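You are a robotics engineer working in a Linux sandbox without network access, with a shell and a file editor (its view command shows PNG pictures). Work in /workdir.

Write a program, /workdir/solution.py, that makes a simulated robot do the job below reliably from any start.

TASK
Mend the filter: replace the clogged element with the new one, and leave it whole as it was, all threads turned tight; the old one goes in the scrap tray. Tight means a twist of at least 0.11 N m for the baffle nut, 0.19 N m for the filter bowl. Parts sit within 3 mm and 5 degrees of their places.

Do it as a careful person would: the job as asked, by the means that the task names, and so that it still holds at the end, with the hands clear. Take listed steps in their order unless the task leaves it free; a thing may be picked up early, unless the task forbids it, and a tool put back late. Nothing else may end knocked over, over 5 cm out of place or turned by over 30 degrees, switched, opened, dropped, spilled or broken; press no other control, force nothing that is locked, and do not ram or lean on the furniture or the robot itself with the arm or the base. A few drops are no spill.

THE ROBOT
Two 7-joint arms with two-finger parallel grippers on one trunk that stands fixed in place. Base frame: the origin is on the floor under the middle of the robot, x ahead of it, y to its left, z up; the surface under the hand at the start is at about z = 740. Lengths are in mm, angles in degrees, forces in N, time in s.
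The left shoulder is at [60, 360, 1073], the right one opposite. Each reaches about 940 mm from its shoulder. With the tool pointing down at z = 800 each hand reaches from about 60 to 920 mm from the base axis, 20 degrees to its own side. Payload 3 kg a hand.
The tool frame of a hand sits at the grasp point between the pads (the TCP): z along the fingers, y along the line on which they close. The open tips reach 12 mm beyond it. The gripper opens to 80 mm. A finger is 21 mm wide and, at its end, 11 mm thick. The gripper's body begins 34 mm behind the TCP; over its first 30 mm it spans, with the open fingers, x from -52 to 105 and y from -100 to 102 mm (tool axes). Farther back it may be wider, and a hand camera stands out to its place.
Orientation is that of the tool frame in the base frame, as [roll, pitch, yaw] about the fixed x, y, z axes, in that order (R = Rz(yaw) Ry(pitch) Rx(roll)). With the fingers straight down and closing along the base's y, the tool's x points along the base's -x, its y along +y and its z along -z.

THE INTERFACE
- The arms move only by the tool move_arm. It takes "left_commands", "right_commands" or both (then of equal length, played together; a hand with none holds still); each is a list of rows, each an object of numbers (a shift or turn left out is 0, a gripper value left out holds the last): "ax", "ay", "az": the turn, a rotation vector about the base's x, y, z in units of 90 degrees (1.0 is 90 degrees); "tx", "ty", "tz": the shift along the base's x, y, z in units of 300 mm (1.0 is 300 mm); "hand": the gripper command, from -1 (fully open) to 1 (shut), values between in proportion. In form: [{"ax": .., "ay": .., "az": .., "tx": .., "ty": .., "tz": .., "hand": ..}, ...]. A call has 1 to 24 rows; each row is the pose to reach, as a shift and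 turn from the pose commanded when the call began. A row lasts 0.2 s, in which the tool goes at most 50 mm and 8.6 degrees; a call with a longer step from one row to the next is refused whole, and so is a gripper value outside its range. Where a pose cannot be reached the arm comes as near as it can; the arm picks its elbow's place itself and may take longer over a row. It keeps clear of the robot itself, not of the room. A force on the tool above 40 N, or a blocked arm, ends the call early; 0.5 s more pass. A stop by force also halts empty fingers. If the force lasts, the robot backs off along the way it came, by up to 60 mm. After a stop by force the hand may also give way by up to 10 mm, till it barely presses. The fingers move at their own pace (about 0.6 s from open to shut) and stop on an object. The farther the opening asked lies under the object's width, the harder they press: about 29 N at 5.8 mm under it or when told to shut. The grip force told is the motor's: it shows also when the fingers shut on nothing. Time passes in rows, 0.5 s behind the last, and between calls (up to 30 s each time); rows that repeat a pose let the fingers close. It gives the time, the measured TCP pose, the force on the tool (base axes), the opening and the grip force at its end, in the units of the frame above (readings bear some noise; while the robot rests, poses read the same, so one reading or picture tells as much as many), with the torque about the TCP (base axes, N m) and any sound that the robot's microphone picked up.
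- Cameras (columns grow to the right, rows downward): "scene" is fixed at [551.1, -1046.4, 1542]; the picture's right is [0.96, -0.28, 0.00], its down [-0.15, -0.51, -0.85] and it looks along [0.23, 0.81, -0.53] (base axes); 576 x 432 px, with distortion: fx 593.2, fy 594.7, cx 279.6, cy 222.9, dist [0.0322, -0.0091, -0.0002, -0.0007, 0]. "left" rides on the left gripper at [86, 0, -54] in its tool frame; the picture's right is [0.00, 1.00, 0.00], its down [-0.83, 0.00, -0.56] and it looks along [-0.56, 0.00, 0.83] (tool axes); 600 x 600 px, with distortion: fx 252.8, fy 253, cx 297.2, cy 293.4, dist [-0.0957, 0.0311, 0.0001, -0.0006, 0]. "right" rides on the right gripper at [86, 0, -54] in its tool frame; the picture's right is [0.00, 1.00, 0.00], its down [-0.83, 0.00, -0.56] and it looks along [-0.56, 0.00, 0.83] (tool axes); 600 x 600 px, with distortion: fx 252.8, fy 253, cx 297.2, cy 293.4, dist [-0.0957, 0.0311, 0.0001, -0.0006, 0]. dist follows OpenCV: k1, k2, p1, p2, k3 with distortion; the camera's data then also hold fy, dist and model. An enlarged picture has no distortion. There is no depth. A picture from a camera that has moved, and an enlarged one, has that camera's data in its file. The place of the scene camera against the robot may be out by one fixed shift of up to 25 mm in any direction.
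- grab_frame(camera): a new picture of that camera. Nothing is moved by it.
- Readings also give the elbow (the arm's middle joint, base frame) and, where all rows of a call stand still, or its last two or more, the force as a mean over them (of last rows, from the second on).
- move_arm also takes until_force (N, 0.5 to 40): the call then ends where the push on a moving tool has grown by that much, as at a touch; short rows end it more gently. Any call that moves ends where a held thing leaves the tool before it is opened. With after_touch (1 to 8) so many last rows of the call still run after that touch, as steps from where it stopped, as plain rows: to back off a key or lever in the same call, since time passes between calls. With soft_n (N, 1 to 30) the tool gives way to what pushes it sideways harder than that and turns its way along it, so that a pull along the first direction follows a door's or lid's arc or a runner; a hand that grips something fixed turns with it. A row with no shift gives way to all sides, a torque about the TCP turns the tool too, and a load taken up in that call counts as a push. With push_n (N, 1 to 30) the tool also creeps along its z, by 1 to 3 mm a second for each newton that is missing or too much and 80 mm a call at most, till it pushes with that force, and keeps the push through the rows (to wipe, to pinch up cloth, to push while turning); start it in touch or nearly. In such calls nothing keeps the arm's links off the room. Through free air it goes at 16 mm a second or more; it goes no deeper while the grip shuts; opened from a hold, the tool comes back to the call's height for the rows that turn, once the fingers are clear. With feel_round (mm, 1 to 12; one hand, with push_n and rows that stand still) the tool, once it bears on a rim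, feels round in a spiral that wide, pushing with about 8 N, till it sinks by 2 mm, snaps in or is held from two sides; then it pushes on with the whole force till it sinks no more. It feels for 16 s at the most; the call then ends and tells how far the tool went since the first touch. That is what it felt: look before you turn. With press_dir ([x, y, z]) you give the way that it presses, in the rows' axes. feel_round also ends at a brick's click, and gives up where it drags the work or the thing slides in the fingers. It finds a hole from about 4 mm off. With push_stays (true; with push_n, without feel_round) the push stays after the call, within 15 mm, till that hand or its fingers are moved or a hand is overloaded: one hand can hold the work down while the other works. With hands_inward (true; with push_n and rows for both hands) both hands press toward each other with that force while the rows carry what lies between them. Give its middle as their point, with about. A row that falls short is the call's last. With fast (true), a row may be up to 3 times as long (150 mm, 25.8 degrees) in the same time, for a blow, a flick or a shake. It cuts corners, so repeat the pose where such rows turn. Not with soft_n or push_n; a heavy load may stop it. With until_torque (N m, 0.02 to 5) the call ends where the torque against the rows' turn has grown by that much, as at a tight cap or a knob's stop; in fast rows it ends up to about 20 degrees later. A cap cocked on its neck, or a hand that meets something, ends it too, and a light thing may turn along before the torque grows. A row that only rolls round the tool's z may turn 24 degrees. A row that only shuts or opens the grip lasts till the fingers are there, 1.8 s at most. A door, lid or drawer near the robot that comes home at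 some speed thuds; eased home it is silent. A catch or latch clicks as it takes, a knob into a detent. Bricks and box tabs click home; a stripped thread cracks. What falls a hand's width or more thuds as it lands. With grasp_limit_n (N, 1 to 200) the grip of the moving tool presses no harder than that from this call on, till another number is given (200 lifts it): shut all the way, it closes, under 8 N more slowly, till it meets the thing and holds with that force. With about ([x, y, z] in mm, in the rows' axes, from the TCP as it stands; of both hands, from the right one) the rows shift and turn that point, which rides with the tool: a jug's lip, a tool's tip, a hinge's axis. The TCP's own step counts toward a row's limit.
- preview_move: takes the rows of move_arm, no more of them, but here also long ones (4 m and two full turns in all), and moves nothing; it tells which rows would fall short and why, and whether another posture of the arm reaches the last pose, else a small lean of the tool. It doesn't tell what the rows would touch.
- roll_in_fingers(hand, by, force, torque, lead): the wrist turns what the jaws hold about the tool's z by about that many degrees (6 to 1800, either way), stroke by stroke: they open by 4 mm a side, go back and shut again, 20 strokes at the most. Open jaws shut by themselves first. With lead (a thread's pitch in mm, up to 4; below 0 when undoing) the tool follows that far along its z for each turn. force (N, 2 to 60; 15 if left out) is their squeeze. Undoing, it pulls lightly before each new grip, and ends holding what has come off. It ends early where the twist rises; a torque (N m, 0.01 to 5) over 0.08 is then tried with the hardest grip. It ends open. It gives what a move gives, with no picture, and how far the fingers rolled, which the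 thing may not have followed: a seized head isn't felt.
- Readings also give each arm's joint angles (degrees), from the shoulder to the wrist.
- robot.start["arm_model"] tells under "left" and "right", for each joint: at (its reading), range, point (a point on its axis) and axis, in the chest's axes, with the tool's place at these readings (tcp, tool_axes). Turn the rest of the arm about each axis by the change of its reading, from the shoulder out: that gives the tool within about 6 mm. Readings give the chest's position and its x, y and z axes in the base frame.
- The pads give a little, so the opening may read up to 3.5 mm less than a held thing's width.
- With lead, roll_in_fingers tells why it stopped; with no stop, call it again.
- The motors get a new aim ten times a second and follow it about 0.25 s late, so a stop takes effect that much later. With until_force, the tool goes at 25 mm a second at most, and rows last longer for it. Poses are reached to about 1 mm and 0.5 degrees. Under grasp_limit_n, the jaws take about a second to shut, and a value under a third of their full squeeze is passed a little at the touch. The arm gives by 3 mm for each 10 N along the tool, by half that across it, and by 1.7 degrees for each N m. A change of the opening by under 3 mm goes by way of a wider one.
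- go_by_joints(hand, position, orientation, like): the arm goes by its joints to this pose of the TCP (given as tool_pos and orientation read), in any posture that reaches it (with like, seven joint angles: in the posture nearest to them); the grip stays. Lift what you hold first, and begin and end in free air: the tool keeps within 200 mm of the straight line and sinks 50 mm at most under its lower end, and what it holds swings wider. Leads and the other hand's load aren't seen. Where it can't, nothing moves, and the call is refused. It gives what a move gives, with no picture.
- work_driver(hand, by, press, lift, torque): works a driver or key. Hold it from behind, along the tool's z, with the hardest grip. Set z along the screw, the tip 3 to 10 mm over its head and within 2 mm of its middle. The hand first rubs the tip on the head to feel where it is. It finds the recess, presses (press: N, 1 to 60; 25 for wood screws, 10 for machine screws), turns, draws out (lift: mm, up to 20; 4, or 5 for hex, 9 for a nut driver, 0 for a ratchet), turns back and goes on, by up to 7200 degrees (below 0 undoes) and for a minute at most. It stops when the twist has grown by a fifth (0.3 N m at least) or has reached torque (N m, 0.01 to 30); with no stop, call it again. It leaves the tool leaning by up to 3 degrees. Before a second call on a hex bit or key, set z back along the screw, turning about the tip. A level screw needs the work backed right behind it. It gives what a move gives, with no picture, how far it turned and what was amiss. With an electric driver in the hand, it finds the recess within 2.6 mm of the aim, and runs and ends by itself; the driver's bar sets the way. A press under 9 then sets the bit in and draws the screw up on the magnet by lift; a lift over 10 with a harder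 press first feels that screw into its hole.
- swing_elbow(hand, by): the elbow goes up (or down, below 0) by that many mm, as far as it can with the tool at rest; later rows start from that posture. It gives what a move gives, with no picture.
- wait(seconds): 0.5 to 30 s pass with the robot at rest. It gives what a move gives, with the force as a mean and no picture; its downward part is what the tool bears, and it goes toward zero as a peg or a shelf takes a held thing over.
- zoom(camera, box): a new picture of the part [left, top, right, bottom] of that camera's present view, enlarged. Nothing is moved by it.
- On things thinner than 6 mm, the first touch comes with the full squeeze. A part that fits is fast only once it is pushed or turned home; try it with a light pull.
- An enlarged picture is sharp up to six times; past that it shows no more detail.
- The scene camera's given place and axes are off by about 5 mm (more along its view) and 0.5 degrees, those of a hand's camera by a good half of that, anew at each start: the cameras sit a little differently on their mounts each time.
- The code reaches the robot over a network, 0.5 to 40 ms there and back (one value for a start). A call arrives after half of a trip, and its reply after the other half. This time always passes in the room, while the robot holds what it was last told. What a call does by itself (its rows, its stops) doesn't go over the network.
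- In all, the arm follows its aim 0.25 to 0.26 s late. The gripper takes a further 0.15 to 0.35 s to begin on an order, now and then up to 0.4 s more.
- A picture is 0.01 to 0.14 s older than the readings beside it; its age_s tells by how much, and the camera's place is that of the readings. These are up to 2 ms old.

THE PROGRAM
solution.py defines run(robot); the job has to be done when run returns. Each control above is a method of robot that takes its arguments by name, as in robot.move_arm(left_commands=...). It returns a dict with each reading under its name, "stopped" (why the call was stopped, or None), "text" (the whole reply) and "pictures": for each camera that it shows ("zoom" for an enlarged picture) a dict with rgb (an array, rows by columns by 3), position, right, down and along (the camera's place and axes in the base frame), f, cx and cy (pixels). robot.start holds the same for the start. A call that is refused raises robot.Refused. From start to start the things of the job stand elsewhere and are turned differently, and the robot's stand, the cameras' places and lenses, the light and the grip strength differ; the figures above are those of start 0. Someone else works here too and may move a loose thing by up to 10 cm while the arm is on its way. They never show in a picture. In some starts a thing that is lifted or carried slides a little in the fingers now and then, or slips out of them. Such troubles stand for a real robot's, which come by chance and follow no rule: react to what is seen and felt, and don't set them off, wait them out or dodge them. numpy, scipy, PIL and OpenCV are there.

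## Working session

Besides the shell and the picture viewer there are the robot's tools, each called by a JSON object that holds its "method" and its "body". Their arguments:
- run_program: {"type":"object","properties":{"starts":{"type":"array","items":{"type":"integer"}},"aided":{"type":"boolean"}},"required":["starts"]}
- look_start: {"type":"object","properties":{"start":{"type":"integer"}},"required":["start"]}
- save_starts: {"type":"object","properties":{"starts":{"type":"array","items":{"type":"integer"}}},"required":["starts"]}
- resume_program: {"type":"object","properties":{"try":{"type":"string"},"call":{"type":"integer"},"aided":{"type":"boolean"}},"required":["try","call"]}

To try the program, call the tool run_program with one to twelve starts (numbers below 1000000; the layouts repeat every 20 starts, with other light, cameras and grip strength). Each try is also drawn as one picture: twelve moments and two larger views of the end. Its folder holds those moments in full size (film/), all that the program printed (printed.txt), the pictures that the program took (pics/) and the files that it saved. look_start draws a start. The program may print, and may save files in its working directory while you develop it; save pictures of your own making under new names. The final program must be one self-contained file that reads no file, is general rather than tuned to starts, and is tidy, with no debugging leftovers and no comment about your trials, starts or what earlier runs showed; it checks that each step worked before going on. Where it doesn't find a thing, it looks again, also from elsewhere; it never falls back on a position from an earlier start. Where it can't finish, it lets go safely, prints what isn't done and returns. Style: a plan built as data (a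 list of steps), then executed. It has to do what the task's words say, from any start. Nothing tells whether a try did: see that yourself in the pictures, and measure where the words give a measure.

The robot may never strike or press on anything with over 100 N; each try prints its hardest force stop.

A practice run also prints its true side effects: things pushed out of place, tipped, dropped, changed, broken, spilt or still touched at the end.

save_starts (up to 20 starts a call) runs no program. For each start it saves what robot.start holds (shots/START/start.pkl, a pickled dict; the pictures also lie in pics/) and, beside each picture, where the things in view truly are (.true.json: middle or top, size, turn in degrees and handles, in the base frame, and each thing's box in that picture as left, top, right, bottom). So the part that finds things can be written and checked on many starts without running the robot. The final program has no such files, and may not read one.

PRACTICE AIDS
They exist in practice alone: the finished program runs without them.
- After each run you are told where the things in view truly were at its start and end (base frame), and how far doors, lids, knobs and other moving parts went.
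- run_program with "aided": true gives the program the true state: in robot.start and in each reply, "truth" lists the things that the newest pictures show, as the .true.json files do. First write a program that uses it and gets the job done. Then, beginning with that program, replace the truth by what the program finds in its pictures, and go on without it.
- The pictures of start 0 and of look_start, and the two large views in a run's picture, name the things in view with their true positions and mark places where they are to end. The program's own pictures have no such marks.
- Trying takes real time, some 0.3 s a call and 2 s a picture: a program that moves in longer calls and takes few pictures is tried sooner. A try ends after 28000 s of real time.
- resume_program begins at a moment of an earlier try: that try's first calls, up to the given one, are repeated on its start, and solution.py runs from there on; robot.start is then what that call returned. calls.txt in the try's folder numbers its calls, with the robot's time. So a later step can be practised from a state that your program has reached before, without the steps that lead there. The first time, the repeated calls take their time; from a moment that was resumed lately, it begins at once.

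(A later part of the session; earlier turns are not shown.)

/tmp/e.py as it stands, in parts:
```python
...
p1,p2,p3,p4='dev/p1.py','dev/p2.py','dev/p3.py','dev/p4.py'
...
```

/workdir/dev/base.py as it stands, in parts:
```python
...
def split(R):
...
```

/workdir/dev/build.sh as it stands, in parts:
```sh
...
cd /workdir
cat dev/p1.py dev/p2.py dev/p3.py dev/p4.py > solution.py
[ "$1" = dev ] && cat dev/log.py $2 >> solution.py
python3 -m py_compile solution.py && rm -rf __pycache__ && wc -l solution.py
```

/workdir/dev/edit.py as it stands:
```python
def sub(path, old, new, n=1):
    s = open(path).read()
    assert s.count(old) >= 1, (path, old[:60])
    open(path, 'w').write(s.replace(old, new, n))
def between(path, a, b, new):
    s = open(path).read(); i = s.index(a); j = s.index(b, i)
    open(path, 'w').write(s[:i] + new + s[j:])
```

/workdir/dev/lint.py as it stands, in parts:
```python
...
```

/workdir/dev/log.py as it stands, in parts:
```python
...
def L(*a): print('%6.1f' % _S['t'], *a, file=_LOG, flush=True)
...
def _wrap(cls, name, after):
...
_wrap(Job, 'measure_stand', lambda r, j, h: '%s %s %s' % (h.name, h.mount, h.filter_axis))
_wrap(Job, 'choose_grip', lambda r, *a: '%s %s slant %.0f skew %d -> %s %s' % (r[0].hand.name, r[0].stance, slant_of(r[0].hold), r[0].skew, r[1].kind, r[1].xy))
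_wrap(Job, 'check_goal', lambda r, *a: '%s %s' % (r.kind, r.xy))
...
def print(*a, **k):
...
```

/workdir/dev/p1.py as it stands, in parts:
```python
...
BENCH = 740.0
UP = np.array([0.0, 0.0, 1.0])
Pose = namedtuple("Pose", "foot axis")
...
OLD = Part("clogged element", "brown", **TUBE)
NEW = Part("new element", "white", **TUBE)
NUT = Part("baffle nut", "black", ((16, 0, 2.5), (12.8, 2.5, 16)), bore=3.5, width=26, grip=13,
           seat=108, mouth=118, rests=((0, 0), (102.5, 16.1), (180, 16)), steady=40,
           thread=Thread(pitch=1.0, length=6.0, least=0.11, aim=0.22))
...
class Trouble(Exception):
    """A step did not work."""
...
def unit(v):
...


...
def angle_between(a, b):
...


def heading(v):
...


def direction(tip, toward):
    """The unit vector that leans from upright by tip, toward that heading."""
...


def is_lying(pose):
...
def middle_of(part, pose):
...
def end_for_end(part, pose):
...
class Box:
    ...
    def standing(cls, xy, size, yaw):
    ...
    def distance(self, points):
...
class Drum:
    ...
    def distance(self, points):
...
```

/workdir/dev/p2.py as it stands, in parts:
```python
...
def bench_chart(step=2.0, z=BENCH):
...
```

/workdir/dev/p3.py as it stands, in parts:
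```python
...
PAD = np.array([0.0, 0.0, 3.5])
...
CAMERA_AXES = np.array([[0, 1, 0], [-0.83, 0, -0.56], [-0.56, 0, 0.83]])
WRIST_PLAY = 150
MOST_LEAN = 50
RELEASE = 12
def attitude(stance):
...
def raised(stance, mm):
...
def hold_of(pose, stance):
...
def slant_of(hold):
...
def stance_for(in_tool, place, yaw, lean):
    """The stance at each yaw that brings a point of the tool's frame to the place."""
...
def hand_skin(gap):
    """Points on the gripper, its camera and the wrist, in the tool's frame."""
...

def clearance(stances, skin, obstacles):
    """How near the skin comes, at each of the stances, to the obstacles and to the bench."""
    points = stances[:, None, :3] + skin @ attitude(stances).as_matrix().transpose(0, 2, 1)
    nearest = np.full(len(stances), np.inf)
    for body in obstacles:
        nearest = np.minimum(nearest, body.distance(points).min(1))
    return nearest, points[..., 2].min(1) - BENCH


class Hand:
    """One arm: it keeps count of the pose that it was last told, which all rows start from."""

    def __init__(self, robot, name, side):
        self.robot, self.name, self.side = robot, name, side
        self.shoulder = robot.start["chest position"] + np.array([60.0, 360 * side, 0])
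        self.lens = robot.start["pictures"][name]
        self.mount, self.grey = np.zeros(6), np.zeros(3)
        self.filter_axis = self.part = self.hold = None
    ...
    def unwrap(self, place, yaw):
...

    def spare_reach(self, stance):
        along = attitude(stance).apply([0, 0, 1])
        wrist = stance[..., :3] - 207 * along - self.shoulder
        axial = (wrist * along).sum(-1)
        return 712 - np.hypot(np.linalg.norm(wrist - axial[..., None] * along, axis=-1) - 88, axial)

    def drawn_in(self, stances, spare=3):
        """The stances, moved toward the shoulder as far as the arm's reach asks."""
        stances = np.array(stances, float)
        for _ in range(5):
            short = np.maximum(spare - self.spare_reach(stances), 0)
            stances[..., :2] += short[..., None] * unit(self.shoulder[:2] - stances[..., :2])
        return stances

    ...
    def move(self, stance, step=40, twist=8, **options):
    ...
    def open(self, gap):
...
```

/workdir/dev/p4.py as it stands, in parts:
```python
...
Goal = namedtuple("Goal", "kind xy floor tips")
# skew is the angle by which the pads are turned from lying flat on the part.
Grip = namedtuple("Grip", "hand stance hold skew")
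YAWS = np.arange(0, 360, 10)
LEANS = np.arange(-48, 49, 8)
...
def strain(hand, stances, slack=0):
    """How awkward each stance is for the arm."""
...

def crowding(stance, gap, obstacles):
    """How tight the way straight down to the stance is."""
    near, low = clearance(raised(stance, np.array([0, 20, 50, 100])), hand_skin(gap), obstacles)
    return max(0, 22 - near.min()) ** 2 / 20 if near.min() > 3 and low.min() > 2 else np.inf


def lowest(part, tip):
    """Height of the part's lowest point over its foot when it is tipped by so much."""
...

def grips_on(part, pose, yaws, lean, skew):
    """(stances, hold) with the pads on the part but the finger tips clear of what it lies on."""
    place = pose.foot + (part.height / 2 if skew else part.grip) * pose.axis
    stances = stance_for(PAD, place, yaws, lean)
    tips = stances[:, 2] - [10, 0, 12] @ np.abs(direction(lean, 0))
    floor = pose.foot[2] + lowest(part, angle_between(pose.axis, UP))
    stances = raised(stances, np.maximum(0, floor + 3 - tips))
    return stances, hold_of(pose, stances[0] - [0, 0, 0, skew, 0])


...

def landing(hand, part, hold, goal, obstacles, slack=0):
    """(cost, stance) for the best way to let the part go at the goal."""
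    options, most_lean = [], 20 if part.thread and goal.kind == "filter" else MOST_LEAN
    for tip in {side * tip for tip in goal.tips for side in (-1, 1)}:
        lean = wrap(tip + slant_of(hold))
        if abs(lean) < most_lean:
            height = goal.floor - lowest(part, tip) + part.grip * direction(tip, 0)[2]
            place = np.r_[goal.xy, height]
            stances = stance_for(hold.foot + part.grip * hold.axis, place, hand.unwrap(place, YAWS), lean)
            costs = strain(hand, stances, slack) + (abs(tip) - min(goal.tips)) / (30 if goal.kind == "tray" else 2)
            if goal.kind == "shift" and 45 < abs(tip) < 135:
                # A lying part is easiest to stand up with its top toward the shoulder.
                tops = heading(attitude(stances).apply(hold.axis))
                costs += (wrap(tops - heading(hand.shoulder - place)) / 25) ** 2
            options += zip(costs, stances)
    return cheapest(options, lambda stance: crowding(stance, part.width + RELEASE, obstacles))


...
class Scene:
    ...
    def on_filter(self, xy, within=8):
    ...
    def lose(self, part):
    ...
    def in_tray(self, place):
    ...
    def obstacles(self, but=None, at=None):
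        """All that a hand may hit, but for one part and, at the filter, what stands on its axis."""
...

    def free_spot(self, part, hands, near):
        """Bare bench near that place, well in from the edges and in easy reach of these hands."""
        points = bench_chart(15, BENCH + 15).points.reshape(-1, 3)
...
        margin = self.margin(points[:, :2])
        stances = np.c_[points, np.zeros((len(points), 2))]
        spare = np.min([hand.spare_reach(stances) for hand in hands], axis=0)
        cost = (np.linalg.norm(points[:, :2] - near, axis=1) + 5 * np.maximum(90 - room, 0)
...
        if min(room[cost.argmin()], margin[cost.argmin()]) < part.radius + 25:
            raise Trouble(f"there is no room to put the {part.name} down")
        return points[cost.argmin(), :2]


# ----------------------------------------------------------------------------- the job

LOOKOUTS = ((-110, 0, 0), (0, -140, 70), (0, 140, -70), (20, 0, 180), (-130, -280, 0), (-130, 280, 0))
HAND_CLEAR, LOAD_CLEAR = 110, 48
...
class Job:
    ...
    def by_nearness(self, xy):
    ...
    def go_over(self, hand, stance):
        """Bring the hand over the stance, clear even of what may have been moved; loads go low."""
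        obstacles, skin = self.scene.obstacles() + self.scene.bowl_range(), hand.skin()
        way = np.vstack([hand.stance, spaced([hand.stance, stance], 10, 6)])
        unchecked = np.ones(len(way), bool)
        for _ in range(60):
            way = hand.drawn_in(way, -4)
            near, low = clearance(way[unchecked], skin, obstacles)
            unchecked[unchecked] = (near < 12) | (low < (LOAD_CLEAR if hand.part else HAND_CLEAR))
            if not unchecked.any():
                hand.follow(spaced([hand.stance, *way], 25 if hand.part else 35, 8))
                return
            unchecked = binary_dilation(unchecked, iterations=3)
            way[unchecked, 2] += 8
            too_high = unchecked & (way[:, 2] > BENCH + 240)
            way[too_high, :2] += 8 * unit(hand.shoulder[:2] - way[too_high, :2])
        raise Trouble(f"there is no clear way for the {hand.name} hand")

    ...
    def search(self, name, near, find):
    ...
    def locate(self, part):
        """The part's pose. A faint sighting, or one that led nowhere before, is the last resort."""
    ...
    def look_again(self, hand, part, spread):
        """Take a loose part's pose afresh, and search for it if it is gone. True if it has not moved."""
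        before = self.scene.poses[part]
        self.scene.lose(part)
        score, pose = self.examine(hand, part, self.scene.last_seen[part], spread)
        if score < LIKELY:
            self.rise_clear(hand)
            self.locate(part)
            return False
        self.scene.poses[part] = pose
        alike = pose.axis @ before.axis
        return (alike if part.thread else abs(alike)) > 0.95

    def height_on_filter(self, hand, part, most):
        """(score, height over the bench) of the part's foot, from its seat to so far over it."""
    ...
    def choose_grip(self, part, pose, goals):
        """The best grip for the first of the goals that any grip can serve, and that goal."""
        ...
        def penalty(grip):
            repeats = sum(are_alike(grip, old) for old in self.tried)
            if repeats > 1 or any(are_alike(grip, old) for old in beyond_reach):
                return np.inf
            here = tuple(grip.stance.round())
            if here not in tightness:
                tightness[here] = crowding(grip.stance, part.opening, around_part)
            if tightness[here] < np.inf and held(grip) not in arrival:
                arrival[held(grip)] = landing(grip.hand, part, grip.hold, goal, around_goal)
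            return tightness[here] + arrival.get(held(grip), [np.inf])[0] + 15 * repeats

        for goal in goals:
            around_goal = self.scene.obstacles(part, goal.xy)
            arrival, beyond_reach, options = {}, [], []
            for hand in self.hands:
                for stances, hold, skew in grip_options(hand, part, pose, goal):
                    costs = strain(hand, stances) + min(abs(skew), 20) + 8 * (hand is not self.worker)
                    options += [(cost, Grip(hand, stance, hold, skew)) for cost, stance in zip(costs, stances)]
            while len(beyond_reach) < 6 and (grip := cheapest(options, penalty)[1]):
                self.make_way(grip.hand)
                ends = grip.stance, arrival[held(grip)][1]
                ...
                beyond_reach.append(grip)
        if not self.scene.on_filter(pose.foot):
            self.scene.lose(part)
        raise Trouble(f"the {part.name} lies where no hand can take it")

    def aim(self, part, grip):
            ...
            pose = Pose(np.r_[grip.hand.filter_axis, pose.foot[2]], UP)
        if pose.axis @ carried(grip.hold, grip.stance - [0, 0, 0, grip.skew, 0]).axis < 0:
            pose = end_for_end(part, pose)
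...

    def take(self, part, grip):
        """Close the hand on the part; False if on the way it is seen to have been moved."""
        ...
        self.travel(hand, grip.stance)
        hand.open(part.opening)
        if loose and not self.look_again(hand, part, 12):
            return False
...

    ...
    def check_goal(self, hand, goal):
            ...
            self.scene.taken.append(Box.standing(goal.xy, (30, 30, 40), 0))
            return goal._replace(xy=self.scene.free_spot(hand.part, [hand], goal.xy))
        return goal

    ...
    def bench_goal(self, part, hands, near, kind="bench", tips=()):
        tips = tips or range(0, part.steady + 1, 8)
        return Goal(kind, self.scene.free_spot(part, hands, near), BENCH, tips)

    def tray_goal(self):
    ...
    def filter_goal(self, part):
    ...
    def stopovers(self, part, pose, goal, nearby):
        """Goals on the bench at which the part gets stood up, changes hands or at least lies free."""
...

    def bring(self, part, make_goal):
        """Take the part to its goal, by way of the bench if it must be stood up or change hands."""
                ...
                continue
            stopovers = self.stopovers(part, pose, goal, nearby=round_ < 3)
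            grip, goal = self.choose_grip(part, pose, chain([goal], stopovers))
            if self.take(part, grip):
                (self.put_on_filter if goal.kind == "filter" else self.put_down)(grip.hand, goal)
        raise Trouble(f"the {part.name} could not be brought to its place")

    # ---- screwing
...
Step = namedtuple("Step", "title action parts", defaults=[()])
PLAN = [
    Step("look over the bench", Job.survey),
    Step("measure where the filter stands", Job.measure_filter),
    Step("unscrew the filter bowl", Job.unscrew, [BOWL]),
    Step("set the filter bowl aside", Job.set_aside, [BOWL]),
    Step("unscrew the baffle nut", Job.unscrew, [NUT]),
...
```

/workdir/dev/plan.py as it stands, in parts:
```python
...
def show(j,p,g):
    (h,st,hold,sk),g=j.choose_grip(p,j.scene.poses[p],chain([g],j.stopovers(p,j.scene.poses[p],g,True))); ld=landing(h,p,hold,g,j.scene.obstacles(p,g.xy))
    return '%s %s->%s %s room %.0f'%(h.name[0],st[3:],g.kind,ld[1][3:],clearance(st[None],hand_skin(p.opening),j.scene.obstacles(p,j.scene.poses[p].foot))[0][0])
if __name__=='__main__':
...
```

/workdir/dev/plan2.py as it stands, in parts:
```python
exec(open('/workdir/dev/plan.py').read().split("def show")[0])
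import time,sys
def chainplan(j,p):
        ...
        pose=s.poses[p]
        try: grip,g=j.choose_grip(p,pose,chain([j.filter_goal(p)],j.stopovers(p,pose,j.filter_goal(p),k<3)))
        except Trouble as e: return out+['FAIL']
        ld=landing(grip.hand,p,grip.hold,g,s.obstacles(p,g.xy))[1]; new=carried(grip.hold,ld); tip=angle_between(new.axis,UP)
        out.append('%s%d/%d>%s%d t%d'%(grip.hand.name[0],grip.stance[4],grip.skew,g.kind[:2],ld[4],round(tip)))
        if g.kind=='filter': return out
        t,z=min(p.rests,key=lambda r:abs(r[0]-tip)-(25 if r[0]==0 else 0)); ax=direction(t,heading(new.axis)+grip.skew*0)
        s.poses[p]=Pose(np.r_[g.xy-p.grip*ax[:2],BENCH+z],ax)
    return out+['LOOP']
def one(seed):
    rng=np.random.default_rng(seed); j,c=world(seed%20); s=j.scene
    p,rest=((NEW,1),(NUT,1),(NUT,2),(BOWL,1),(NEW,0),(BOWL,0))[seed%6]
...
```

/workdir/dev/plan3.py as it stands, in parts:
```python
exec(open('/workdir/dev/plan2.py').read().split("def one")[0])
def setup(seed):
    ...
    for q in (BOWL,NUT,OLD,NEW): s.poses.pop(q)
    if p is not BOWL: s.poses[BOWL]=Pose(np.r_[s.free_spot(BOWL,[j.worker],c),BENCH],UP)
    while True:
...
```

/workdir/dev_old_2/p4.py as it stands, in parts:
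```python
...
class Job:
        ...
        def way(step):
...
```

```bash
cd /workdir && python3 - <<'E'
exec(open('dev/edit.py').read())
between('dev/p3.py','def clearance(','class Hand:','')
between('dev/p3.py','    def spare_reach','    def drawn_in','''    def wrist(self, stance):
        """The wrist's middle: behind the tool, and off its axis on the shoulder's side."""
        along = attitude(stance).apply([0, 0, 1])
        behind = stance[..., :3] - 207 * along
        return behind + 88 * unit(np.cross(along, np.cross(self.shoulder - behind, along)))

    def spare_reach(self, stance):
        return 712 - np.linalg.norm(self.wrist(stance) - self.shoulder, axis=-1)

    def clearance(self, stances, skin, obstacles):
        """How near the skin and the forearm come, at each stance, to the obstacles and the bench."""
        points = stances[:, None, :3] + skin @ attitude(stances).as_matrix().transpose(0, 2, 1)
        wrist = self.wrist(stances)[:, None]
        forearm = wrist + unit(self.shoulder - wrist) * [[0], [60], [120]]
        points = np.concatenate([points, forearm], 1)
        girth = np.r_[np.zeros(len(skin)), 3 * [FOREARM]]
        nearest = np.full(len(stances), np.inf)
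        for body in obstacles:
            nearest = np.minimum(nearest, (body.distance(points) - girth).min(1))
        return nearest, (points[..., 2] - girth).min(1) - BENCH

''')
sub('dev/p3.py','WRIST_PLAY = 150\n','FOREARM = 62\nWRIST_PLAY = 150\n')
sub('dev/p4.py','def crowding(stance, gap','def crowding(hand, stance, gap')
sub('dev/p4.py','near, low = clearance(raised(stance, np.array([0, 20, 50, 100])), hand_skin(gap), obstacles)','''way = raised(stance, np.array([0, 20, 50, 100]))
    near, low = hand.clearance(way, hand_skin(gap), obstacles)''')
sub('dev/p4.py','crowding(stance, part.width + RELEASE, obstacles)','crowding(hand, stance, part.width + RELEASE, obstacles)')
sub('dev/p4.py','near, low = clearance(way[unchecked]','near, low = hand.clearance(way[unchecked]')
sub('dev/p4.py','crowding(grip.stance, part.opening, around_part)','crowding(grip.hand, grip.stance, grip.pinch.opening, around_part)')
sub('dev/p4.py','here = tuple(grip.stance.round())','here = (grip.hand, grip.pinch, *grip.stance.round())')
sub('dev/p4.py','''# skew is the angle by which the pads are turned from lying flat on the part.
Grip = namedtuple("Grip", "hand stance hold skew")
''','''# How far from the part's foot the pads meet it, by what angle they are turned from lying flat
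# on it, and how wide they open first.
Pinch = namedtuple("Pinch", "along skew opening")
Grip = namedtuple("Grip", "hand stance hold pinch")
''')
between('dev/p4.py','def grips_on','def landing','''def grips_on(part, pose, yaws, lean, pinch):
    """(stances, hold) with the pads on the part but the finger tips clear of what it lies on."""
    stances = stance_for(PAD, pose.foot + pinch.along * pose.axis, yaws, lean)
    tips = stances[:, 2] - [10, 0, 12] @ np.abs(direction(lean, 0))
    floor = pose.foot[2] + lowest(part, angle_between(pose.axis, UP))
    stances = raised(stances, np.maximum(0, floor + 3 - tips))
    return stances, hold_of(pose, stances[0] - [0, 0, 0, pinch.skew, 0])


def rough_pinches(part):
    """The further ways to take a lying part that will do for merely shifting it."""
    if part.height < part.opening:
        ways = product([part.height / 2], range(-90, 90, 15))
    else:
        ways = product([part.middle, part.height / 2.5, part.grip], range(-30, 31, 15))
    return [Pinch(along, skew, part.opening + min(abs(skew), 30) * 3 // 5) for along, skew in ways]


def grip_options(hand, part, pose, goal):
    """(cost, grip) for each way in which the hand might take the part."""
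    poses, fans, pinches = [pose], [YAWS], [Pinch(part.grip, 0, part.opening)]
    if is_lying(pose):
        fans = heading(pose.axis) + np.array([[0], [180]])
        if part in (OLD, NEW):
            poses.append(end_for_end(part, pose))
        if goal.kind == "shift":
            pinches += rough_pinches(part)
    for pose, yaws, lean, pinch in product(poses, fans, LEANS, pinches):
        stances, hold = grips_on(part, pose, hand.unwrap(pose.foot, yaws + pinch.skew), lean, pinch)
        costs = strain(hand, stances) + min(abs(pinch.skew), 20) + abs(pinch.along - part.grip) / 5
        yield from ((cost, Grip(hand, stance, hold, pinch)) for cost, stance in zip(costs, stances))


''')
sub('dev/p4.py','''            arrival, beyond_reach, options = {}, [], []
            for hand in self.hands:
                for stances, hold, skew in grip_options(hand, part, pose, goal):
                    costs = strain(hand, stances) + min(abs(skew), 20) + 8 * (hand is not self.worker)
                    options += [(cost, Grip(hand, stance, hold, skew)) for cost, stance in zip(costs, stances)]
''','''            arrival, beyond_reach = {}, []
            options = [(cost + 8 * (hand is not self.worker), grip) for hand in self.hands
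                       for cost, grip in grip_options(hand, part, pose, goal)]
''')
sub('dev/p4.py','''        if not self.scene.on_filter(pose.foot):
            self.scene.lose(part)
        raise Trouble(f"the {part.name} lies where no hand can take it")
''','''        return None, None
''')
s=open('dev/p4.py').read().replace('grip.skew','grip.pinch.skew').replace('[yaw], lean, grip.pinch.skew)','[yaw], lean, grip.pinch)'); open('dev/p4.py','w').write(s)
sub('dev/p4.py','''        hand.open(part.opening)
        if loose''','''        hand.open(grip.pinch.opening)
        if loose''')
sub('dev/p4.py','''            stopovers = self.stopovers(part, pose, goal, nearby=round_ < 3)
            grip, goal = self.choose_grip(part, pose, chain([goal], stopovers))
            if self.take(part, grip):
                (self.put_on_filter if goal.kind == "filter" else self.put_down)(grip.hand, goal)
''','''            stopovers = self.stopovers(part, pose, goal, nearby=round_ < 3)
            if not self.carry(part, chain([goal], stopovers)) and not self.make_room(part):
                if not self.scene.on_filter(pose.foot):
                    self.scene.lose(part)
                raise Trouble(f"the {part.name} lies where no hand can take it")
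''')
sub('dev/p4.py','''    def bring(self, part, make_goal):''','''    def carry(self, part, goals):
        """Have one go at taking the part to the first goal that it can reach; False if none."""
        grip, goal = self.choose_grip(part, self.scene.poses[part], goals)
        if grip and self.take(part, grip):
            (self.put_on_filter if goal.kind == "filter" else self.put_down)(grip.hand, goal)
        return bool(grip)

    def make_room(self, part):
        """Move a loose part that lies close by this one; False if there is none to move."""
        scene = self.scene
        here = middle_of(part, scene.poses[part])[:2]
        for other, pose in list(scene.poses.items()):
            there = middle_of(other, pose)[:2]
            loose = other is not part and not scene.on_filter(there) and not scene.in_tray(there)
            if loose and np.linalg.norm(there - here) < 50 + other.height:
                scene.taken.append(Box.standing(here, (70, 70, 40), 0))
                tips = [angle_between(pose.axis, UP)]
                if self.carry(other, (self.bench_goal(other, [hand], there, "shift", tips)
                                      for hand in self.by_nearness(there))):
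                    return True
        return False

    def bring(self, part, make_goal):''')
sub('dev/log.py',"""lambda r, *a: '%s %s slant %.0f skew %d -> %s %s' % (r[0].hand.name, r[0].stance, slant_of(r[0].hold), r[0].skew, r[1].kind, r[1].xy))""","""lambda r, *a: r[0] and '%s %s slant %.0f %s -> %s %s' % (r[0].hand.name, r[0].stance, slant_of(r[0].hold), tuple(r[0].pinch), r[1].kind, r[1].xy))
_wrap(Job, 'make_room', lambda r, *a: r)""")
sub('dev/plan.py',"clearance(st[None]","h.clearance(st[None]")
sub('dev/plan2.py',"""        try: grip,g=j.choose_grip(p,pose,chain([j.filter_goal(p)],j.stopovers(p,pose,j.filter_goal(p),k<3)))
        except Trouble as e: return out+['FAIL']
""","""        grip,g=j.choose_grip(p,pose,chain([j.filter_goal(p)],j.stopovers(p,pose,j.filter_goal(p),k<3)))
        if not grip:
            def carry(o,goals):
                gr,g=j.choose_grip(o,s.poses[o],goals)
                if gr: s.poses[o]=Pose(np.r_[g.xy,BENCH],UP); out.append('ROOM')
                return bool(gr)
            j.carry=carry
            if j.make_room(p): continue
            return out+['FAIL']
""")
s=open('dev/plan2.py').read().replace('grip.skew','grip.pinch.skew'); open('dev/plan2.py','w').write(s)
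E
dev/build.sh dev; python3 dev/lint.py; python3 dev/plan.py
```

```text
1673 solution.py
undefined set()
unused ['__getattr__', '_']
odd attrs {'_replace'}
0 -100.0 r [ 730. -255.] [ 775. -375.] old l [-40. -16.]->tray [  0. -16.] room 24 new [ 836. -291.] r [20.  0.]->filter [70.  0.] room 21 6.9
1 -250.0 r [ 760. -405.] [ 775. -525.] old r [50. -8.]->tray [ 0. -8.] room 25 new [ 847. -281.] r [10.  0.]->filter [50.  0.] room 4 7.8
2 0.0 r [ 715. -150.] [ 760. -255.] old l [-70.  -8.]->tray [ 0. -8.] room 25 new [ 818. -172.] r [150.   8.]->filter [150.   8.] room 21 8.9
3 -150.0 r [ 790. -405.] [670. -15.] old r [ 60. -24.]->tray [ 20. -24.] room 23 new [ 767. -306.] r [70.  8.]->filter [60.  8.] room 22 7.6
4 50.0 l [670. 195.] [670. -75.] old l [-70.   0.]->tray [-0.  0.] room 26 new [ 795. -237.] r [50. -8.]->filter [30. -8.] room 97 7.6
5 -100.0 r [ 805. -345.] [ 670. -240.] old l [-40. -16.]->tray [  0. -16.] room 24 new [ 774. -250.] r [70.  8.]->filter [70.  8.] room 22 7.9
6 0.0 r [ 760. -135.] [ 805. -285.] old l [-70.  -8.]->tray [ 0. -8.] room 25 new [ 731. -219.] r [70. -8.]->filter [70. -8.] room 22 8.6
7 0.0 r [ 760. -150.] [ 775. -270.] old l [-70.  -8.]->tray [-0. -8.] room 25 new [663.  48.] r [10. -8.]->filter [70. -8.] room 28 9.6
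8 0.0 r [ 685. -150.] [ 760. -120.] old l [-70.  -8.]->tray [-0. -8.] room 25 new [ 773. -197.] r [120.  -8.]->filter [70. -8.] room 27 8.5
9 -150.0 r [ 775. -360.] [670. -15.] old r [ 60. -24.]->tray [ 20. -24.] room 23 new [ 767. -259.] r [60.  0.]->filter [60.  0.] room 13 9.8
10 -50.0 r [ 730. -210.] [ 775. -315.] old l [-30.  -8.]->tray [ 0. -8.] room 25 new [ 834. -226.] r [160.   8.]->filter [100.   8.] room 21 8.8
11 -50.0 r [ 790. -180.] [ 790. -315.] old l [-30.  -8.]->tray [ 0. -8.] room 25 new [ 725. -232.] r [40. -8.]->filter [70. -8.] room 17 9.8
12 50.0 l [670. 195.] [670. -75.] old l [-70.   0.]->tray [0. 0.] room 26 new [794. -94.] r [60. -8.]->filter [30. -8.] room 35 7.1
13 -150.0 r [ 760. -300.] [ 775. -420.] old r [ 60. -24.]->tray [ 20. -24.] room 23 new [ 708. -184.] r [  0. -24.]->filter [ 60. -24.] room 9 14.2
14 -100.0 r [ 700. -255.] [ 745. -360.] old l [-40. -16.]->tray [ -0. -16.] room 24 new [ 804. -278.] r [20.  0.]->filter [70.  0.] room 21 7.6
15 -50.0 r [ 745. -210.] [ 775. -330.] old l [-30.  -8.]->tray [ 0. -8.] room 25 new [ 847. -242.] r [150.   8.]->filter [100.   8.] room 23 8.4
16 -100.0 r [ 775. -255.] [ 775. -375.] old l [-40. -16.]->tray [ -0. -16.] room 24 new [ 666. -261.] r [30.  0.]->filter [70.  0.] room 29 7.4
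17 50.0 l [670. 195.] [670. -75.] old l [-70.   0.]->tray [0. 0.] room 26 new [758. -33.] r [ 90. -16.]->filter [ 80. -16.] room 13 10.0
18 -100.0 r [ 760. -255.] [ 805. -360.] old l [-40. -16.]->tray [  0. -16.] room 24 new [709.   2.] r [90.  8.]->filter [70.  8.] room 22 7.3
19 -50.0 r [ 760. -210.] [ 805. -315.] old l [-30.  -8.]->tray [ 0. -8.] room 25 new [ 668. -285.] r [50.  0.]->filter [70.  0.] room 43 5.8
```

```bash
cd /workdir && time python3 dev/plan2.py 0 120 | cut -c1-150
```

```text
  0 new element  90 rel [130.  95.] h -164 y -100: FAIL 5s
  1 baffle nut  102 rel [35. 82.] h   51 y -250: r16/45>sh15 t102 | r-24/0>st38 t40 | r0/0>fi0 t0 6s
  2 baffle nut  180 rel [-33.  77.] h   98 y 0: l-24/0>st40 t116 | r-8/0>sh-8 t102 | r40/0>st-30 t32 | r-8/0>fi-8 t0 11s
  3 filter bowl  92 rel [332.  23.] h -173 y -150: FAIL 3s
  4 new element   0 rel [-65. -17.] h    0 y 50: l-16/0>fi-16 t0 4s
  5 filter bowl   0 rel [ -80. -132.] h -180 y -100: r0/0>fi0 t0 0s
  6 new element  90 rel [105. 178.] h  132 y 0: l16/30>sh16 t90 | r48/0>fi-42 t0 4s
  7 baffle nut  102 rel [-89. -45.] h  -45 y 0: r16/45>sh16 t102 | r40/0>st-30 t32 | r-8/0>fi-8 t0 9s
  8 baffle nut  180 rel [-174. -134.] h  114 y 0: r32/0>st-32 t116 | r-8/0>sh-8 t102 | r40/0>st-30 t32 | r-8/0>fi-8 t0 17s
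  9 filter bowl  92 rel [ 66. 114.] h  -30 y -150: FAIL 5s
 10 new element   0 rel [-110.  -73.] h    0 y -50: r0/0>fi0 t0 0s
 11 filter bowl   0 rel [  3. 136.] h -180 y -50: r-16/0>fi-16 t0 0s
 12 new element  90 rel [ -1. 105.] h   68 y 50: l0/45>sh0 t90 | l0/0>sh0 t90 | l0/0>sh0 t90 | l0/0>sh0 t90 | l48/0>fi-42 t0 18s
 13 baffle nut  102 rel [  7. 132.] h  -19 y -150: r0/75>sh0 t102 | r40/0>st-30 t32 | r0/0>fi0 t0 7s
 14 baffle nut  180 rel [ 70. -98.] h -107 y -100: ROOM | r-24/0>st40 t116 | r0/0>sh0 t102 | r-24/0>st38 t40 | r0/0>fi0 t0 15s
 15 filter bowl  92 rel [-143.  -94.] h -154 y -50: r40/0>st-44 t8 | r0/0>fi0 t0 1s
 16 new element   0 rel [-59.  63.] h    0 y -100: r-8/0>fi-8 t0 2s
 17 filter bowl   0 rel [110.  34.] h -180 y 50: l24/0>st24 t0 | l0/0>fi0 t0 1s
23 of 120
  0 new element  90 rel [130.  95.] h -164 y -100: FAIL 5s
  3 filter bowl  92 rel [332.  23.] h -173 y -150: FAIL 3s
  9 filter bowl  92 rel [ 66. 114.] h  -30 y -150: FAIL 5s
 24 new element  90 rel [135.  34.] h -153 y 50: FAIL 6s
 25 baffle nut  102 rel [104. -54.] h   43 y -100: ROOM | FAIL 8s
 27 filter bowl  92 rel [125.  78.] h   43 y 0: FAIL 2s
 34 new element   0 rel [48. 64.] h    0 y -100: FAIL 2s
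 37 baffle nut  102 rel [ 90. -46.] h   24 y 50: FAIL 3s
 38 baffle nut  180 rel [145.  14.] h  -24 y -100: FAIL 0s
 44 baffle nut  180 rel [145.  10.] h  146 y 50: FAIL 0s
 45 filter bowl  92 rel [ 84. -15.] h  -79 y -100: FAIL 5s
 49 baffle nut  102 rel [ 57. 138.] h  141 y -150: FAIL 5s
 57 filter bowl  92 rel [133.  16.] h   56 y 50: FAIL 6s
 63 filter bowl  92 rel [141.  20.] h  148 y -150: FAIL 6s
 68 baffle nut  180 rel [187.  86.] h -117 y 0: FAIL 1s
 79 baffle nut  102 rel [ 62. -73.] h  -27 y -50: ROOM | FAIL 13s
 80 baffle nut  180 rel [ 96. -41.] h   13 y -100: FAIL 2s
 87 filter bowl  92 rel [82.  4.] h  -96 y 0: FAIL 4s
 91 baffle nut  102 rel [12. 72.] h  -65 y -50: FAIL 8s
 94 new element   0 rel [101.  51.] h -180 y -100: FAIL 1s
104 baffle nut  180 rel [218. -28.] h -127 y 50: FAIL 1s
106 new element   0 rel [88. 32.] h    0 y 0: FAIL 1s
109 baffle nut  102 rel [ 83. 112.] h  -89 y -150: FAIL 6s
real	7m22.711s
user	14m16.015s
sys	0m4.174s
```

```bash
cd /workdir && cat > dev/moves.py <<'E'
import re,glob,sys,numpy as np
np.set_printoptions(suppress=True,precision=0)
V=lambda s:np.array([float(x) for x in s.replace(',',' ').split()]); n=0
for pat in sys.argv[1:]:
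  for f in sorted(glob.glob(f'runs/{pat}/log.txt')):
    last={}; c=None; n+=1
    for l in open(f):
        if 'measure_stand' in l and c is None: c=V(re.findall(r'\[(.*?)\]',l)[1])
        if 'H1.00' in l: last={k:v for k,v in last.items() if k!=cur} if last else last
        k=re.search(r'examine (\w+ \w+) pic \d+ \S+ at \[(.*?)\] tip \d+ err \[(.*?)\] truetilt (\d+)',l)
        if k:
            cur=k[1]; p=V(k[2])-V(k[3])
            if cur in last and np.linalg.norm(p-last[cur])>4: print(f[5:-8],l.split()[0],cur,last[cur][:2],'->',p[:2],'by %.0f'%np.linalg.norm(p-last[cur]),'rel',p[:2]-c)
            last[cur]=p
        if 'STEP' in l: cur=None
print(n)
E
python3 dev/moves.py '01[3-9]*' '02*'
```

```text
015_start44 255.6 new element [ 795. -237.] -> [ 758. -288.] by 63 rel [  -6. -337.]
017_start202 257.5 new element [ 818. -172.] -> [ 851. -117.] by 64 rel [  85. -117.]
017_start202 260.3 new element [ 851. -117.] -> [ 856. -110.] by 9 rel [  90. -110.]
017_start204 260.8 new element [ 795. -237.] -> [ 720. -275.] by 84 rel [ -45. -326.]
017_start204 263.9 new element [ 720. -275.] -> [ 714. -277.] by 6 rel [ -51. -328.]
017_start208 403.8 filter bowl [ 670. -150.] -> [ 676. -147.] by 7 rel [ -89. -148.]
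021_start216 272.4 new element [ 666. -261.] -> [ 643. -325.] by 68 rel [-122. -225.]
021_start216 275.6 new element [ 643. -325.] -> [ 642. -329.] by 4 rel [-124. -229.]
021_start219 244.9 new element [ 668. -285.] -> [ 686. -333.] by 51 rel [ -80. -283.]
021_start221 276.2 baffle nut [ 760. -524.] -> [ 793. -481.] by 54 rel [  28. -232.]
021_start221 280.5 baffle nut [ 793. -481.] -> [ 819. -448.] by 42 rel [  54. -199.]
021_start224 299.1 baffle nut [672. -75.] -> [722. -87.] by 51 rel [ -42. -136.]
51
```

```bash
cd /workdir && python3 - <<'E'
exec(open('dev/edit.py').read())
between('dev/p4.py','    def free_spot','\n\n# ----------------------------------------------------------------------------- the job','''    def free_spot(self, part, hands, near, elbow_room=90):
        """Bare bench near that place, well in from the edges and in easy reach of these hands."""
        points = bench_chart(15, BENCH + 15).points.reshape(-1, 3)
        room = np.min([body.distance(points) for body in self.obstacles(part) + self.taken], axis=0)
        margin = self.margin(points[:, :2])
        stances = np.c_[points, np.zeros((len(points), 2))]
        spare = np.min([hand.spare_reach(stances) for hand in hands], axis=0)
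        cost = (np.linalg.norm(points[:, :2] - near, axis=1) + 5 * np.maximum(elbow_room - room, 0)
                + np.maximum(200 - margin, 0) ** 2 / 80 + 10 * np.maximum(40 - spare, 0))
        if min(room[cost.argmin()], margin[cost.argmin()]) < part.radius + 25:
            raise Trouble(f"there is no room to put the {part.name} down")
        return points[cost.argmin(), :2]
''')
sub('dev/p4.py','''        tips = tips or range(0, part.steady + 1, 8)
        return Goal(kind, self.scene.free_spot(part, hands, near), BENCH, tips)
''','''        """A free spot; a part that is left lying needs more room, to be stood up later."""
        tips = tips or range(0, part.steady + 1, 8)
        xy = self.scene.free_spot(part, hands, near, 135 if 45 < tips[0] < 135 else 90)
        return Goal(kind, xy, BENCH, tips)
''')
sub('dev/p4.py','''            return goal._replace(xy=self.scene.free_spot(hand.part, [hand], goal.xy))
''','''            return self.bench_goal(hand.part, [hand], goal.xy, goal.kind, goal.tips)
''')
sub('dev/p4.py','elbow_room=90','elbow_room')
sub('dev/p4.py','''        alike = pose.axis @ before.axis
        return (alike if part.thread else abs(alike)) > 0.95
''','''        alike = pose.axis @ before.axis
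        shift = np.linalg.norm(middle_of(part, pose) - middle_of(part, before))
        return (alike if part.thread else abs(alike)) > 0.95 and shift < 0.6 * spread
''')
sub('dev/p4.py','if repeats > 1 or','if repeats > 2 or')
for f in ('dev/plan.py','dev/plan2.py','dev/plan3.py'):
    s=open(f).read().replace('[j.worker],c)','[j.worker],c,90)'); open(f,'w').write(s)
E
cat > dev/x4.py <<'E'
# put parts into awkward poses on purpose (development test of the recovery)
def _upset(j):
    k = int(abs(j.robot.start['left_tool_pos'][0]) * 10 + abs(j.robot.start['right_tool_pos'][1]) * 1000) % 3
    part, tips = ((NUT, [(76,), (170,)]), (NUT, [(80,)]), (NEW, [(90,)]))[k]
    L('UPSET', part.name, tips)
    for t in tips:
        for _ in range(3):
            pose = j.locate(part)
            if t[0] < 135 and is_lying(pose) or pose.axis[2] < -0.9: break
            if t[0] < 135 and part is NUT: t = (96,)
            r = j.carry(part, [j.bench_goal(part, [j.worker], pose.foot[:2], 'stopover', t)])
            L('UPSET', r, j.scene.poses.get(part))
PLAN.insert(7, Step('upset', _upset))
E
dev/build.sh dev dev/x4.py; python3 dev/lint.py
```

```text
1689 solution.py
undefined set()
unused ['_', '__getattr__']
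odd attrs {'_replace'}
```

{"method": "run_program", "body": {"starts": [225,226,227,228,229,230,231,232,233,241], "aided": true}}

```text
start 225: the program ran to its end; ended at 536 s after 296 calls; force stops 0; side effects: none; picture: runs/022_start225/film.png
truly, at the start (base frame, mm): new element middle [774.0, -250.0, 756.0], turned -71.0 degrees; baffle nut middle [765.0, -100.0, 856.0], turned -90.0 degrees; filter bowl middle [765.0, -100.0, 852.0], turned -90.0 degrees; clogged element middle [765.0, -100.0, 832.0], turned -90.0 degrees; scrap tray top [805.0, 120.0, 744.0], turned -90.0 degrees; scrap tray middle [805.0, 120.0, 757.0], turned -90.0 degrees
truly, at the end (base frame, mm): new element middle [765.0, -100.0, 832.0], turned -70.0 degrees; baffle nut middle [765.0, -100.0, 856.0], turned 135.0 degrees; filter bowl middle [765.0, -100.0, 852.0], turned -136.0 degrees; clogged element middle [810.0, 119.0, 760.0], turned -47.0 degrees; scrap tray top [805.0, 120.0, 744.0], turned -90.0 degrees
set the filter bowl aside: the filter bowl slipped out of the fingers
The filter is mended.

start 226: the program ran to its end; ended at 536 s after 309 calls; force stops 0; side effects: none; picture: runs/022_start226/film.png
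truly, at the start (base frame, mm): new element middle [731.0, -219.0, 756.0], turned -64.0 degrees; baffle nut middle [765.0, 0.0, 856.0], turned -90.0 degrees; filter bowl middle [765.0, 0.0, 852.0], turned -90.0 degrees; clogged element middle [765.0, 0.0, 832.0], turned -90.0 degrees; scrap tray top [805.0, 220.0, 744.0], turned -90.0 degrees
truly, at the end (base frame, mm): new element middle [765.0, 0.0, 832.0], turned -55.0 degrees; baffle nut middle [765.0, 0.0, 856.0], turned 37.0 degrees; filter bowl middle [765.0, 0.0, 852.0], turned 133.0 degrees; clogged element middle [803.0, 221.0, 760.0], turned -19.0 degrees; scrap tray top [805.0, 220.0, 744.0], turned -90.0 degrees; scrap tray middle [805.0, 220.0, 757.0], turned -90.0 degrees
The filter is mended.

start 227: the program ran to its end; ended at 533 s after 301 calls; force stops 0; side effects: none; picture: runs/022_start227/film.png
truly, at the start (base frame, mm): new element middle [663.0, 48.0, 756.0], turned 0.0 degrees; baffle nut middle [765.0, 0.0, 856.0], turned -90.0 degrees; filter bowl middle [765.0, 0.0, 852.0], turned -90.0 degrees; clogged element middle [765.0, 0.0, 832.0], turned -90.0 degrees; scrap tray top [805.0, 220.0, 744.0], turned -90.0 degrees
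truly, at the end (base frame, mm): new element middle [765.0, 1.0, 832.0], turned 60.0 degrees; baffle nut middle [765.0, 0.0, 856.0], turned 41.0 degrees; filter bowl middle [765.0, 0.0, 852.0], turned 136.0 degrees; clogged element middle [806.0, 220.0, 760.0], turned -17.0 degrees; scrap tray top [805.0, 220.0, 744.0], turned -90.0 degrees; scrap tray middle [805.0, 220.0, 757.0], turned -90.0 degrees
The filter is mended.

start 228: the program ran to its end; ended at 520 s after 296 calls; force stops 0; side effects: none; picture: runs/022_start228/film.png
truly, at the start (base frame, mm): new element middle [773.0, -197.0, 756.0], turned -153.0 degrees; baffle nut middle [765.0, 0.0, 856.0], turned -90.0 degrees; filter bowl middle [765.0, 0.0, 852.0], turned -90.0 degrees; clogged element middle [765.0, 0.0, 832.0], turned -90.0 degrees; scrap tray top [805.0, 220.0, 744.0], turned -90.0 degrees
truly, at the end (base frame, mm): new element middle [765.0, 0.0, 832.0], turned 167.0 degrees; baffle nut middle [765.0, 0.0, 856.0], turned 22.0 degrees; filter bowl middle [765.0, 0.0, 852.0], turned 138.0 degrees; clogged element middle [805.0, 215.0, 760.0], turned -19.0 degrees; scrap tray top [805.0, 220.0, 744.0], turned -90.0 degrees; scrap tray middle [805.0, 220.0, 757.0], turned -90.0 degrees
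set the baffle nut aside: the baffle nut slipped out of the fingers
The filter is mended.

start 229: the program ran to its end; ended at 519 s after 293 calls; force stops 0; side effects: none; picture: runs/022_start229/film.png
truly, at the start (base frame, mm): new element middle [767.0, -259.0, 756.0], turned -118.0 degrees; baffle nut middle [765.0, -150.0, 856.0], turned -90.0 degrees; filter bowl middle [765.0, -150.0, 852.0], turned -90.0 degrees; clogged element middle [765.0, -150.0, 832.0], turned -90.0 degrees; scrap tray top [805.0, 70.0, 744.0], turned -90.0 degrees
truly, at the end (base frame, mm): new element middle [765.0, -150.0, 832.0], turned -152.0 degrees; baffle nut middle [765.0, -150.0, 856.0], turned 111.0 degrees; filter bowl middle [765.0, -150.0, 852.0], turned 125.0 degrees; clogged element middle [803.0, 71.0, 760.0], turned -140.0 degrees; scrap tray top [805.0, 70.0, 744.0], turned -90.0 degrees
The filter is mended.

start 230: the program ran to its end; ended at 530 s after 304 calls; force stops 0; side effects: none; picture: runs/022_start230/film.png
truly, at the start (base frame, mm): new element middle [834.0, -226.0, 756.0], turned -20.0 degrees; baffle nut middle [765.0, -50.0, 856.0], turned -90.0 degrees; filter bowl middle [765.0, -50.0, 852.0], turned -90.0 degrees; clogged element middle [765.0, -50.0, 832.0], turned -90.0 degrees; scrap tray top [805.0, 170.0, 744.0], turned -90.0 degrees; scrap tray middle [805.0, 170.0, 757.0], turned -90.0 degrees
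truly, at the end (base frame, mm): new element middle [766.0, -50.0, 832.0], turned -69.0 degrees; baffle nut middle [765.0, -50.0, 856.0], turned 34.0 degrees; filter bowl middle [765.0, -50.0, 852.0], turned 137.0 degrees; clogged element middle [803.0, 170.0, 760.0], turned -59.0 degrees; scrap tray top [805.0, 170.0, 744.0], turned -90.0 degrees
The filter is mended.

start 231: the program ran to its end; ended at 522 s after 300 calls; force stops 0; side effects: none; picture: runs/022_start231/film.png
truly, at the start (base frame, mm): new element middle [725.0, -232.0, 756.0], turned -131.0 degrees; baffle nut middle [765.0, -50.0, 856.0], turned -90.0 degrees; filter bowl middle [765.0, -50.0, 852.0], turned -90.0 degrees; clogged element middle [765.0, -50.0, 832.0], turned -90.0 degrees; scrap tray top [805.0, 170.0, 744.0], turned -90.0 degrees
truly, at the end (base frame, mm): new element middle [764.0, -50.0, 832.0], turned -100.0 degrees; baffle nut middle [765.0, -50.0, 856.0], turned 101.0 degrees; filter bowl middle [765.0, -50.0, 852.0], turned 138.0 degrees; clogged element middle [801.0, 167.0, 760.0], turned -60.0 degrees; scrap tray top [805.0, 170.0, 744.0], turned -90.0 degrees
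The filter is mended.

start 232: the program ran to its end; ended at 539 s after 304 calls; force stops 0; side effects: none; picture: runs/022_start232/film.png
truly, at the start (base frame, mm): new element middle [794.0, -94.0, 756.0], turned -88.0 degrees; baffle nut middle [765.0, 50.0, 856.0], turned -90.0 degrees; filter bowl middle [765.0, 50.0, 852.0], turned -90.0 degrees; clogged element middle [765.0, 50.0, 832.0], turned -90.0 degrees; scrap tray top [805.0, 270.0, 744.0], turned -90.0 degrees
truly, at the end (base frame, mm): new element middle [765.0, 50.0, 832.0], turned -117.0 degrees; baffle nut middle [765.0, 50.0, 856.0], turned -7.0 degrees; filter bowl middle [765.0, 50.0, 852.0], turned 138.0 degrees; clogged element middle [806.0, 270.0, 760.0], turned -15.0 degrees; scrap tray top [805.0, 270.0, 744.0], turned -90.0 degrees; scrap tray middle [805.0, 270.0, 757.0], turned -90.0 degrees
The filter is mended.

start 233: the program ran to its end; ended at 523 s after 287 calls; force stops 0; side effects: none; picture: runs/022_start233/film.png
truly, at the start (base frame, mm): new element middle [708.0, -184.0, 756.0], turned 170.0 degrees; baffle nut middle [765.0, -150.0, 856.0], turned -90.0 degrees; filter bowl middle [765.0, -150.0, 852.0], turned -90.0 degrees; clogged element middle [765.0, -150.0, 832.0], turned -90.0 degrees; scrap tray top [805.0, 70.0, 744.0], turned -90.0 degrees
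truly, at the end (base frame, mm): new element middle [765.0, -150.0, 832.0], turned -131.0 degrees; baffle nut middle [765.0, -150.0, 856.0], turned 25.0 degrees; filter bowl middle [765.0, -150.0, 852.0], turned 134.0 degrees; clogged element middle [806.0, 70.0, 760.0], turned -46.0 degrees; scrap tray top [805.0, 70.0, 744.0], turned -90.0 degrees
The filter is mended.

start 241: the program ran to its end; ended at 500 s after 300 calls; force stops 0; side effects: none; picture: runs/022_start241/film.png
truly, at the start (base frame, mm): new element middle [847.0, -281.0, 756.0], turned -88.0 degrees; baffle nut middle [765.0, -250.0, 856.0], turned -90.0 degrees; filter bowl middle [765.0, -250.0, 852.0], turned -90.0 degrees; clogged element middle [765.0, -250.0, 832.0], turned -90.0 degrees; scrap tray top [805.0, -30.0, 744.0], turned -90.0 degrees
truly, at the end (base frame, mm): new element middle [765.0, -251.0, 832.0], turned -65.0 degrees; baffle nut middle [765.0, -250.0, 856.0], turned 15.0 degrees; filter bowl middle [765.0, -250.0, 852.0], turned 133.0 degrees; clogged element middle [805.0, -30.0, 760.0], turned -140.0 degrees; scrap tray top [805.0, -30.0, 744.0], turned -90.0 degrees
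The filter is mended.
```

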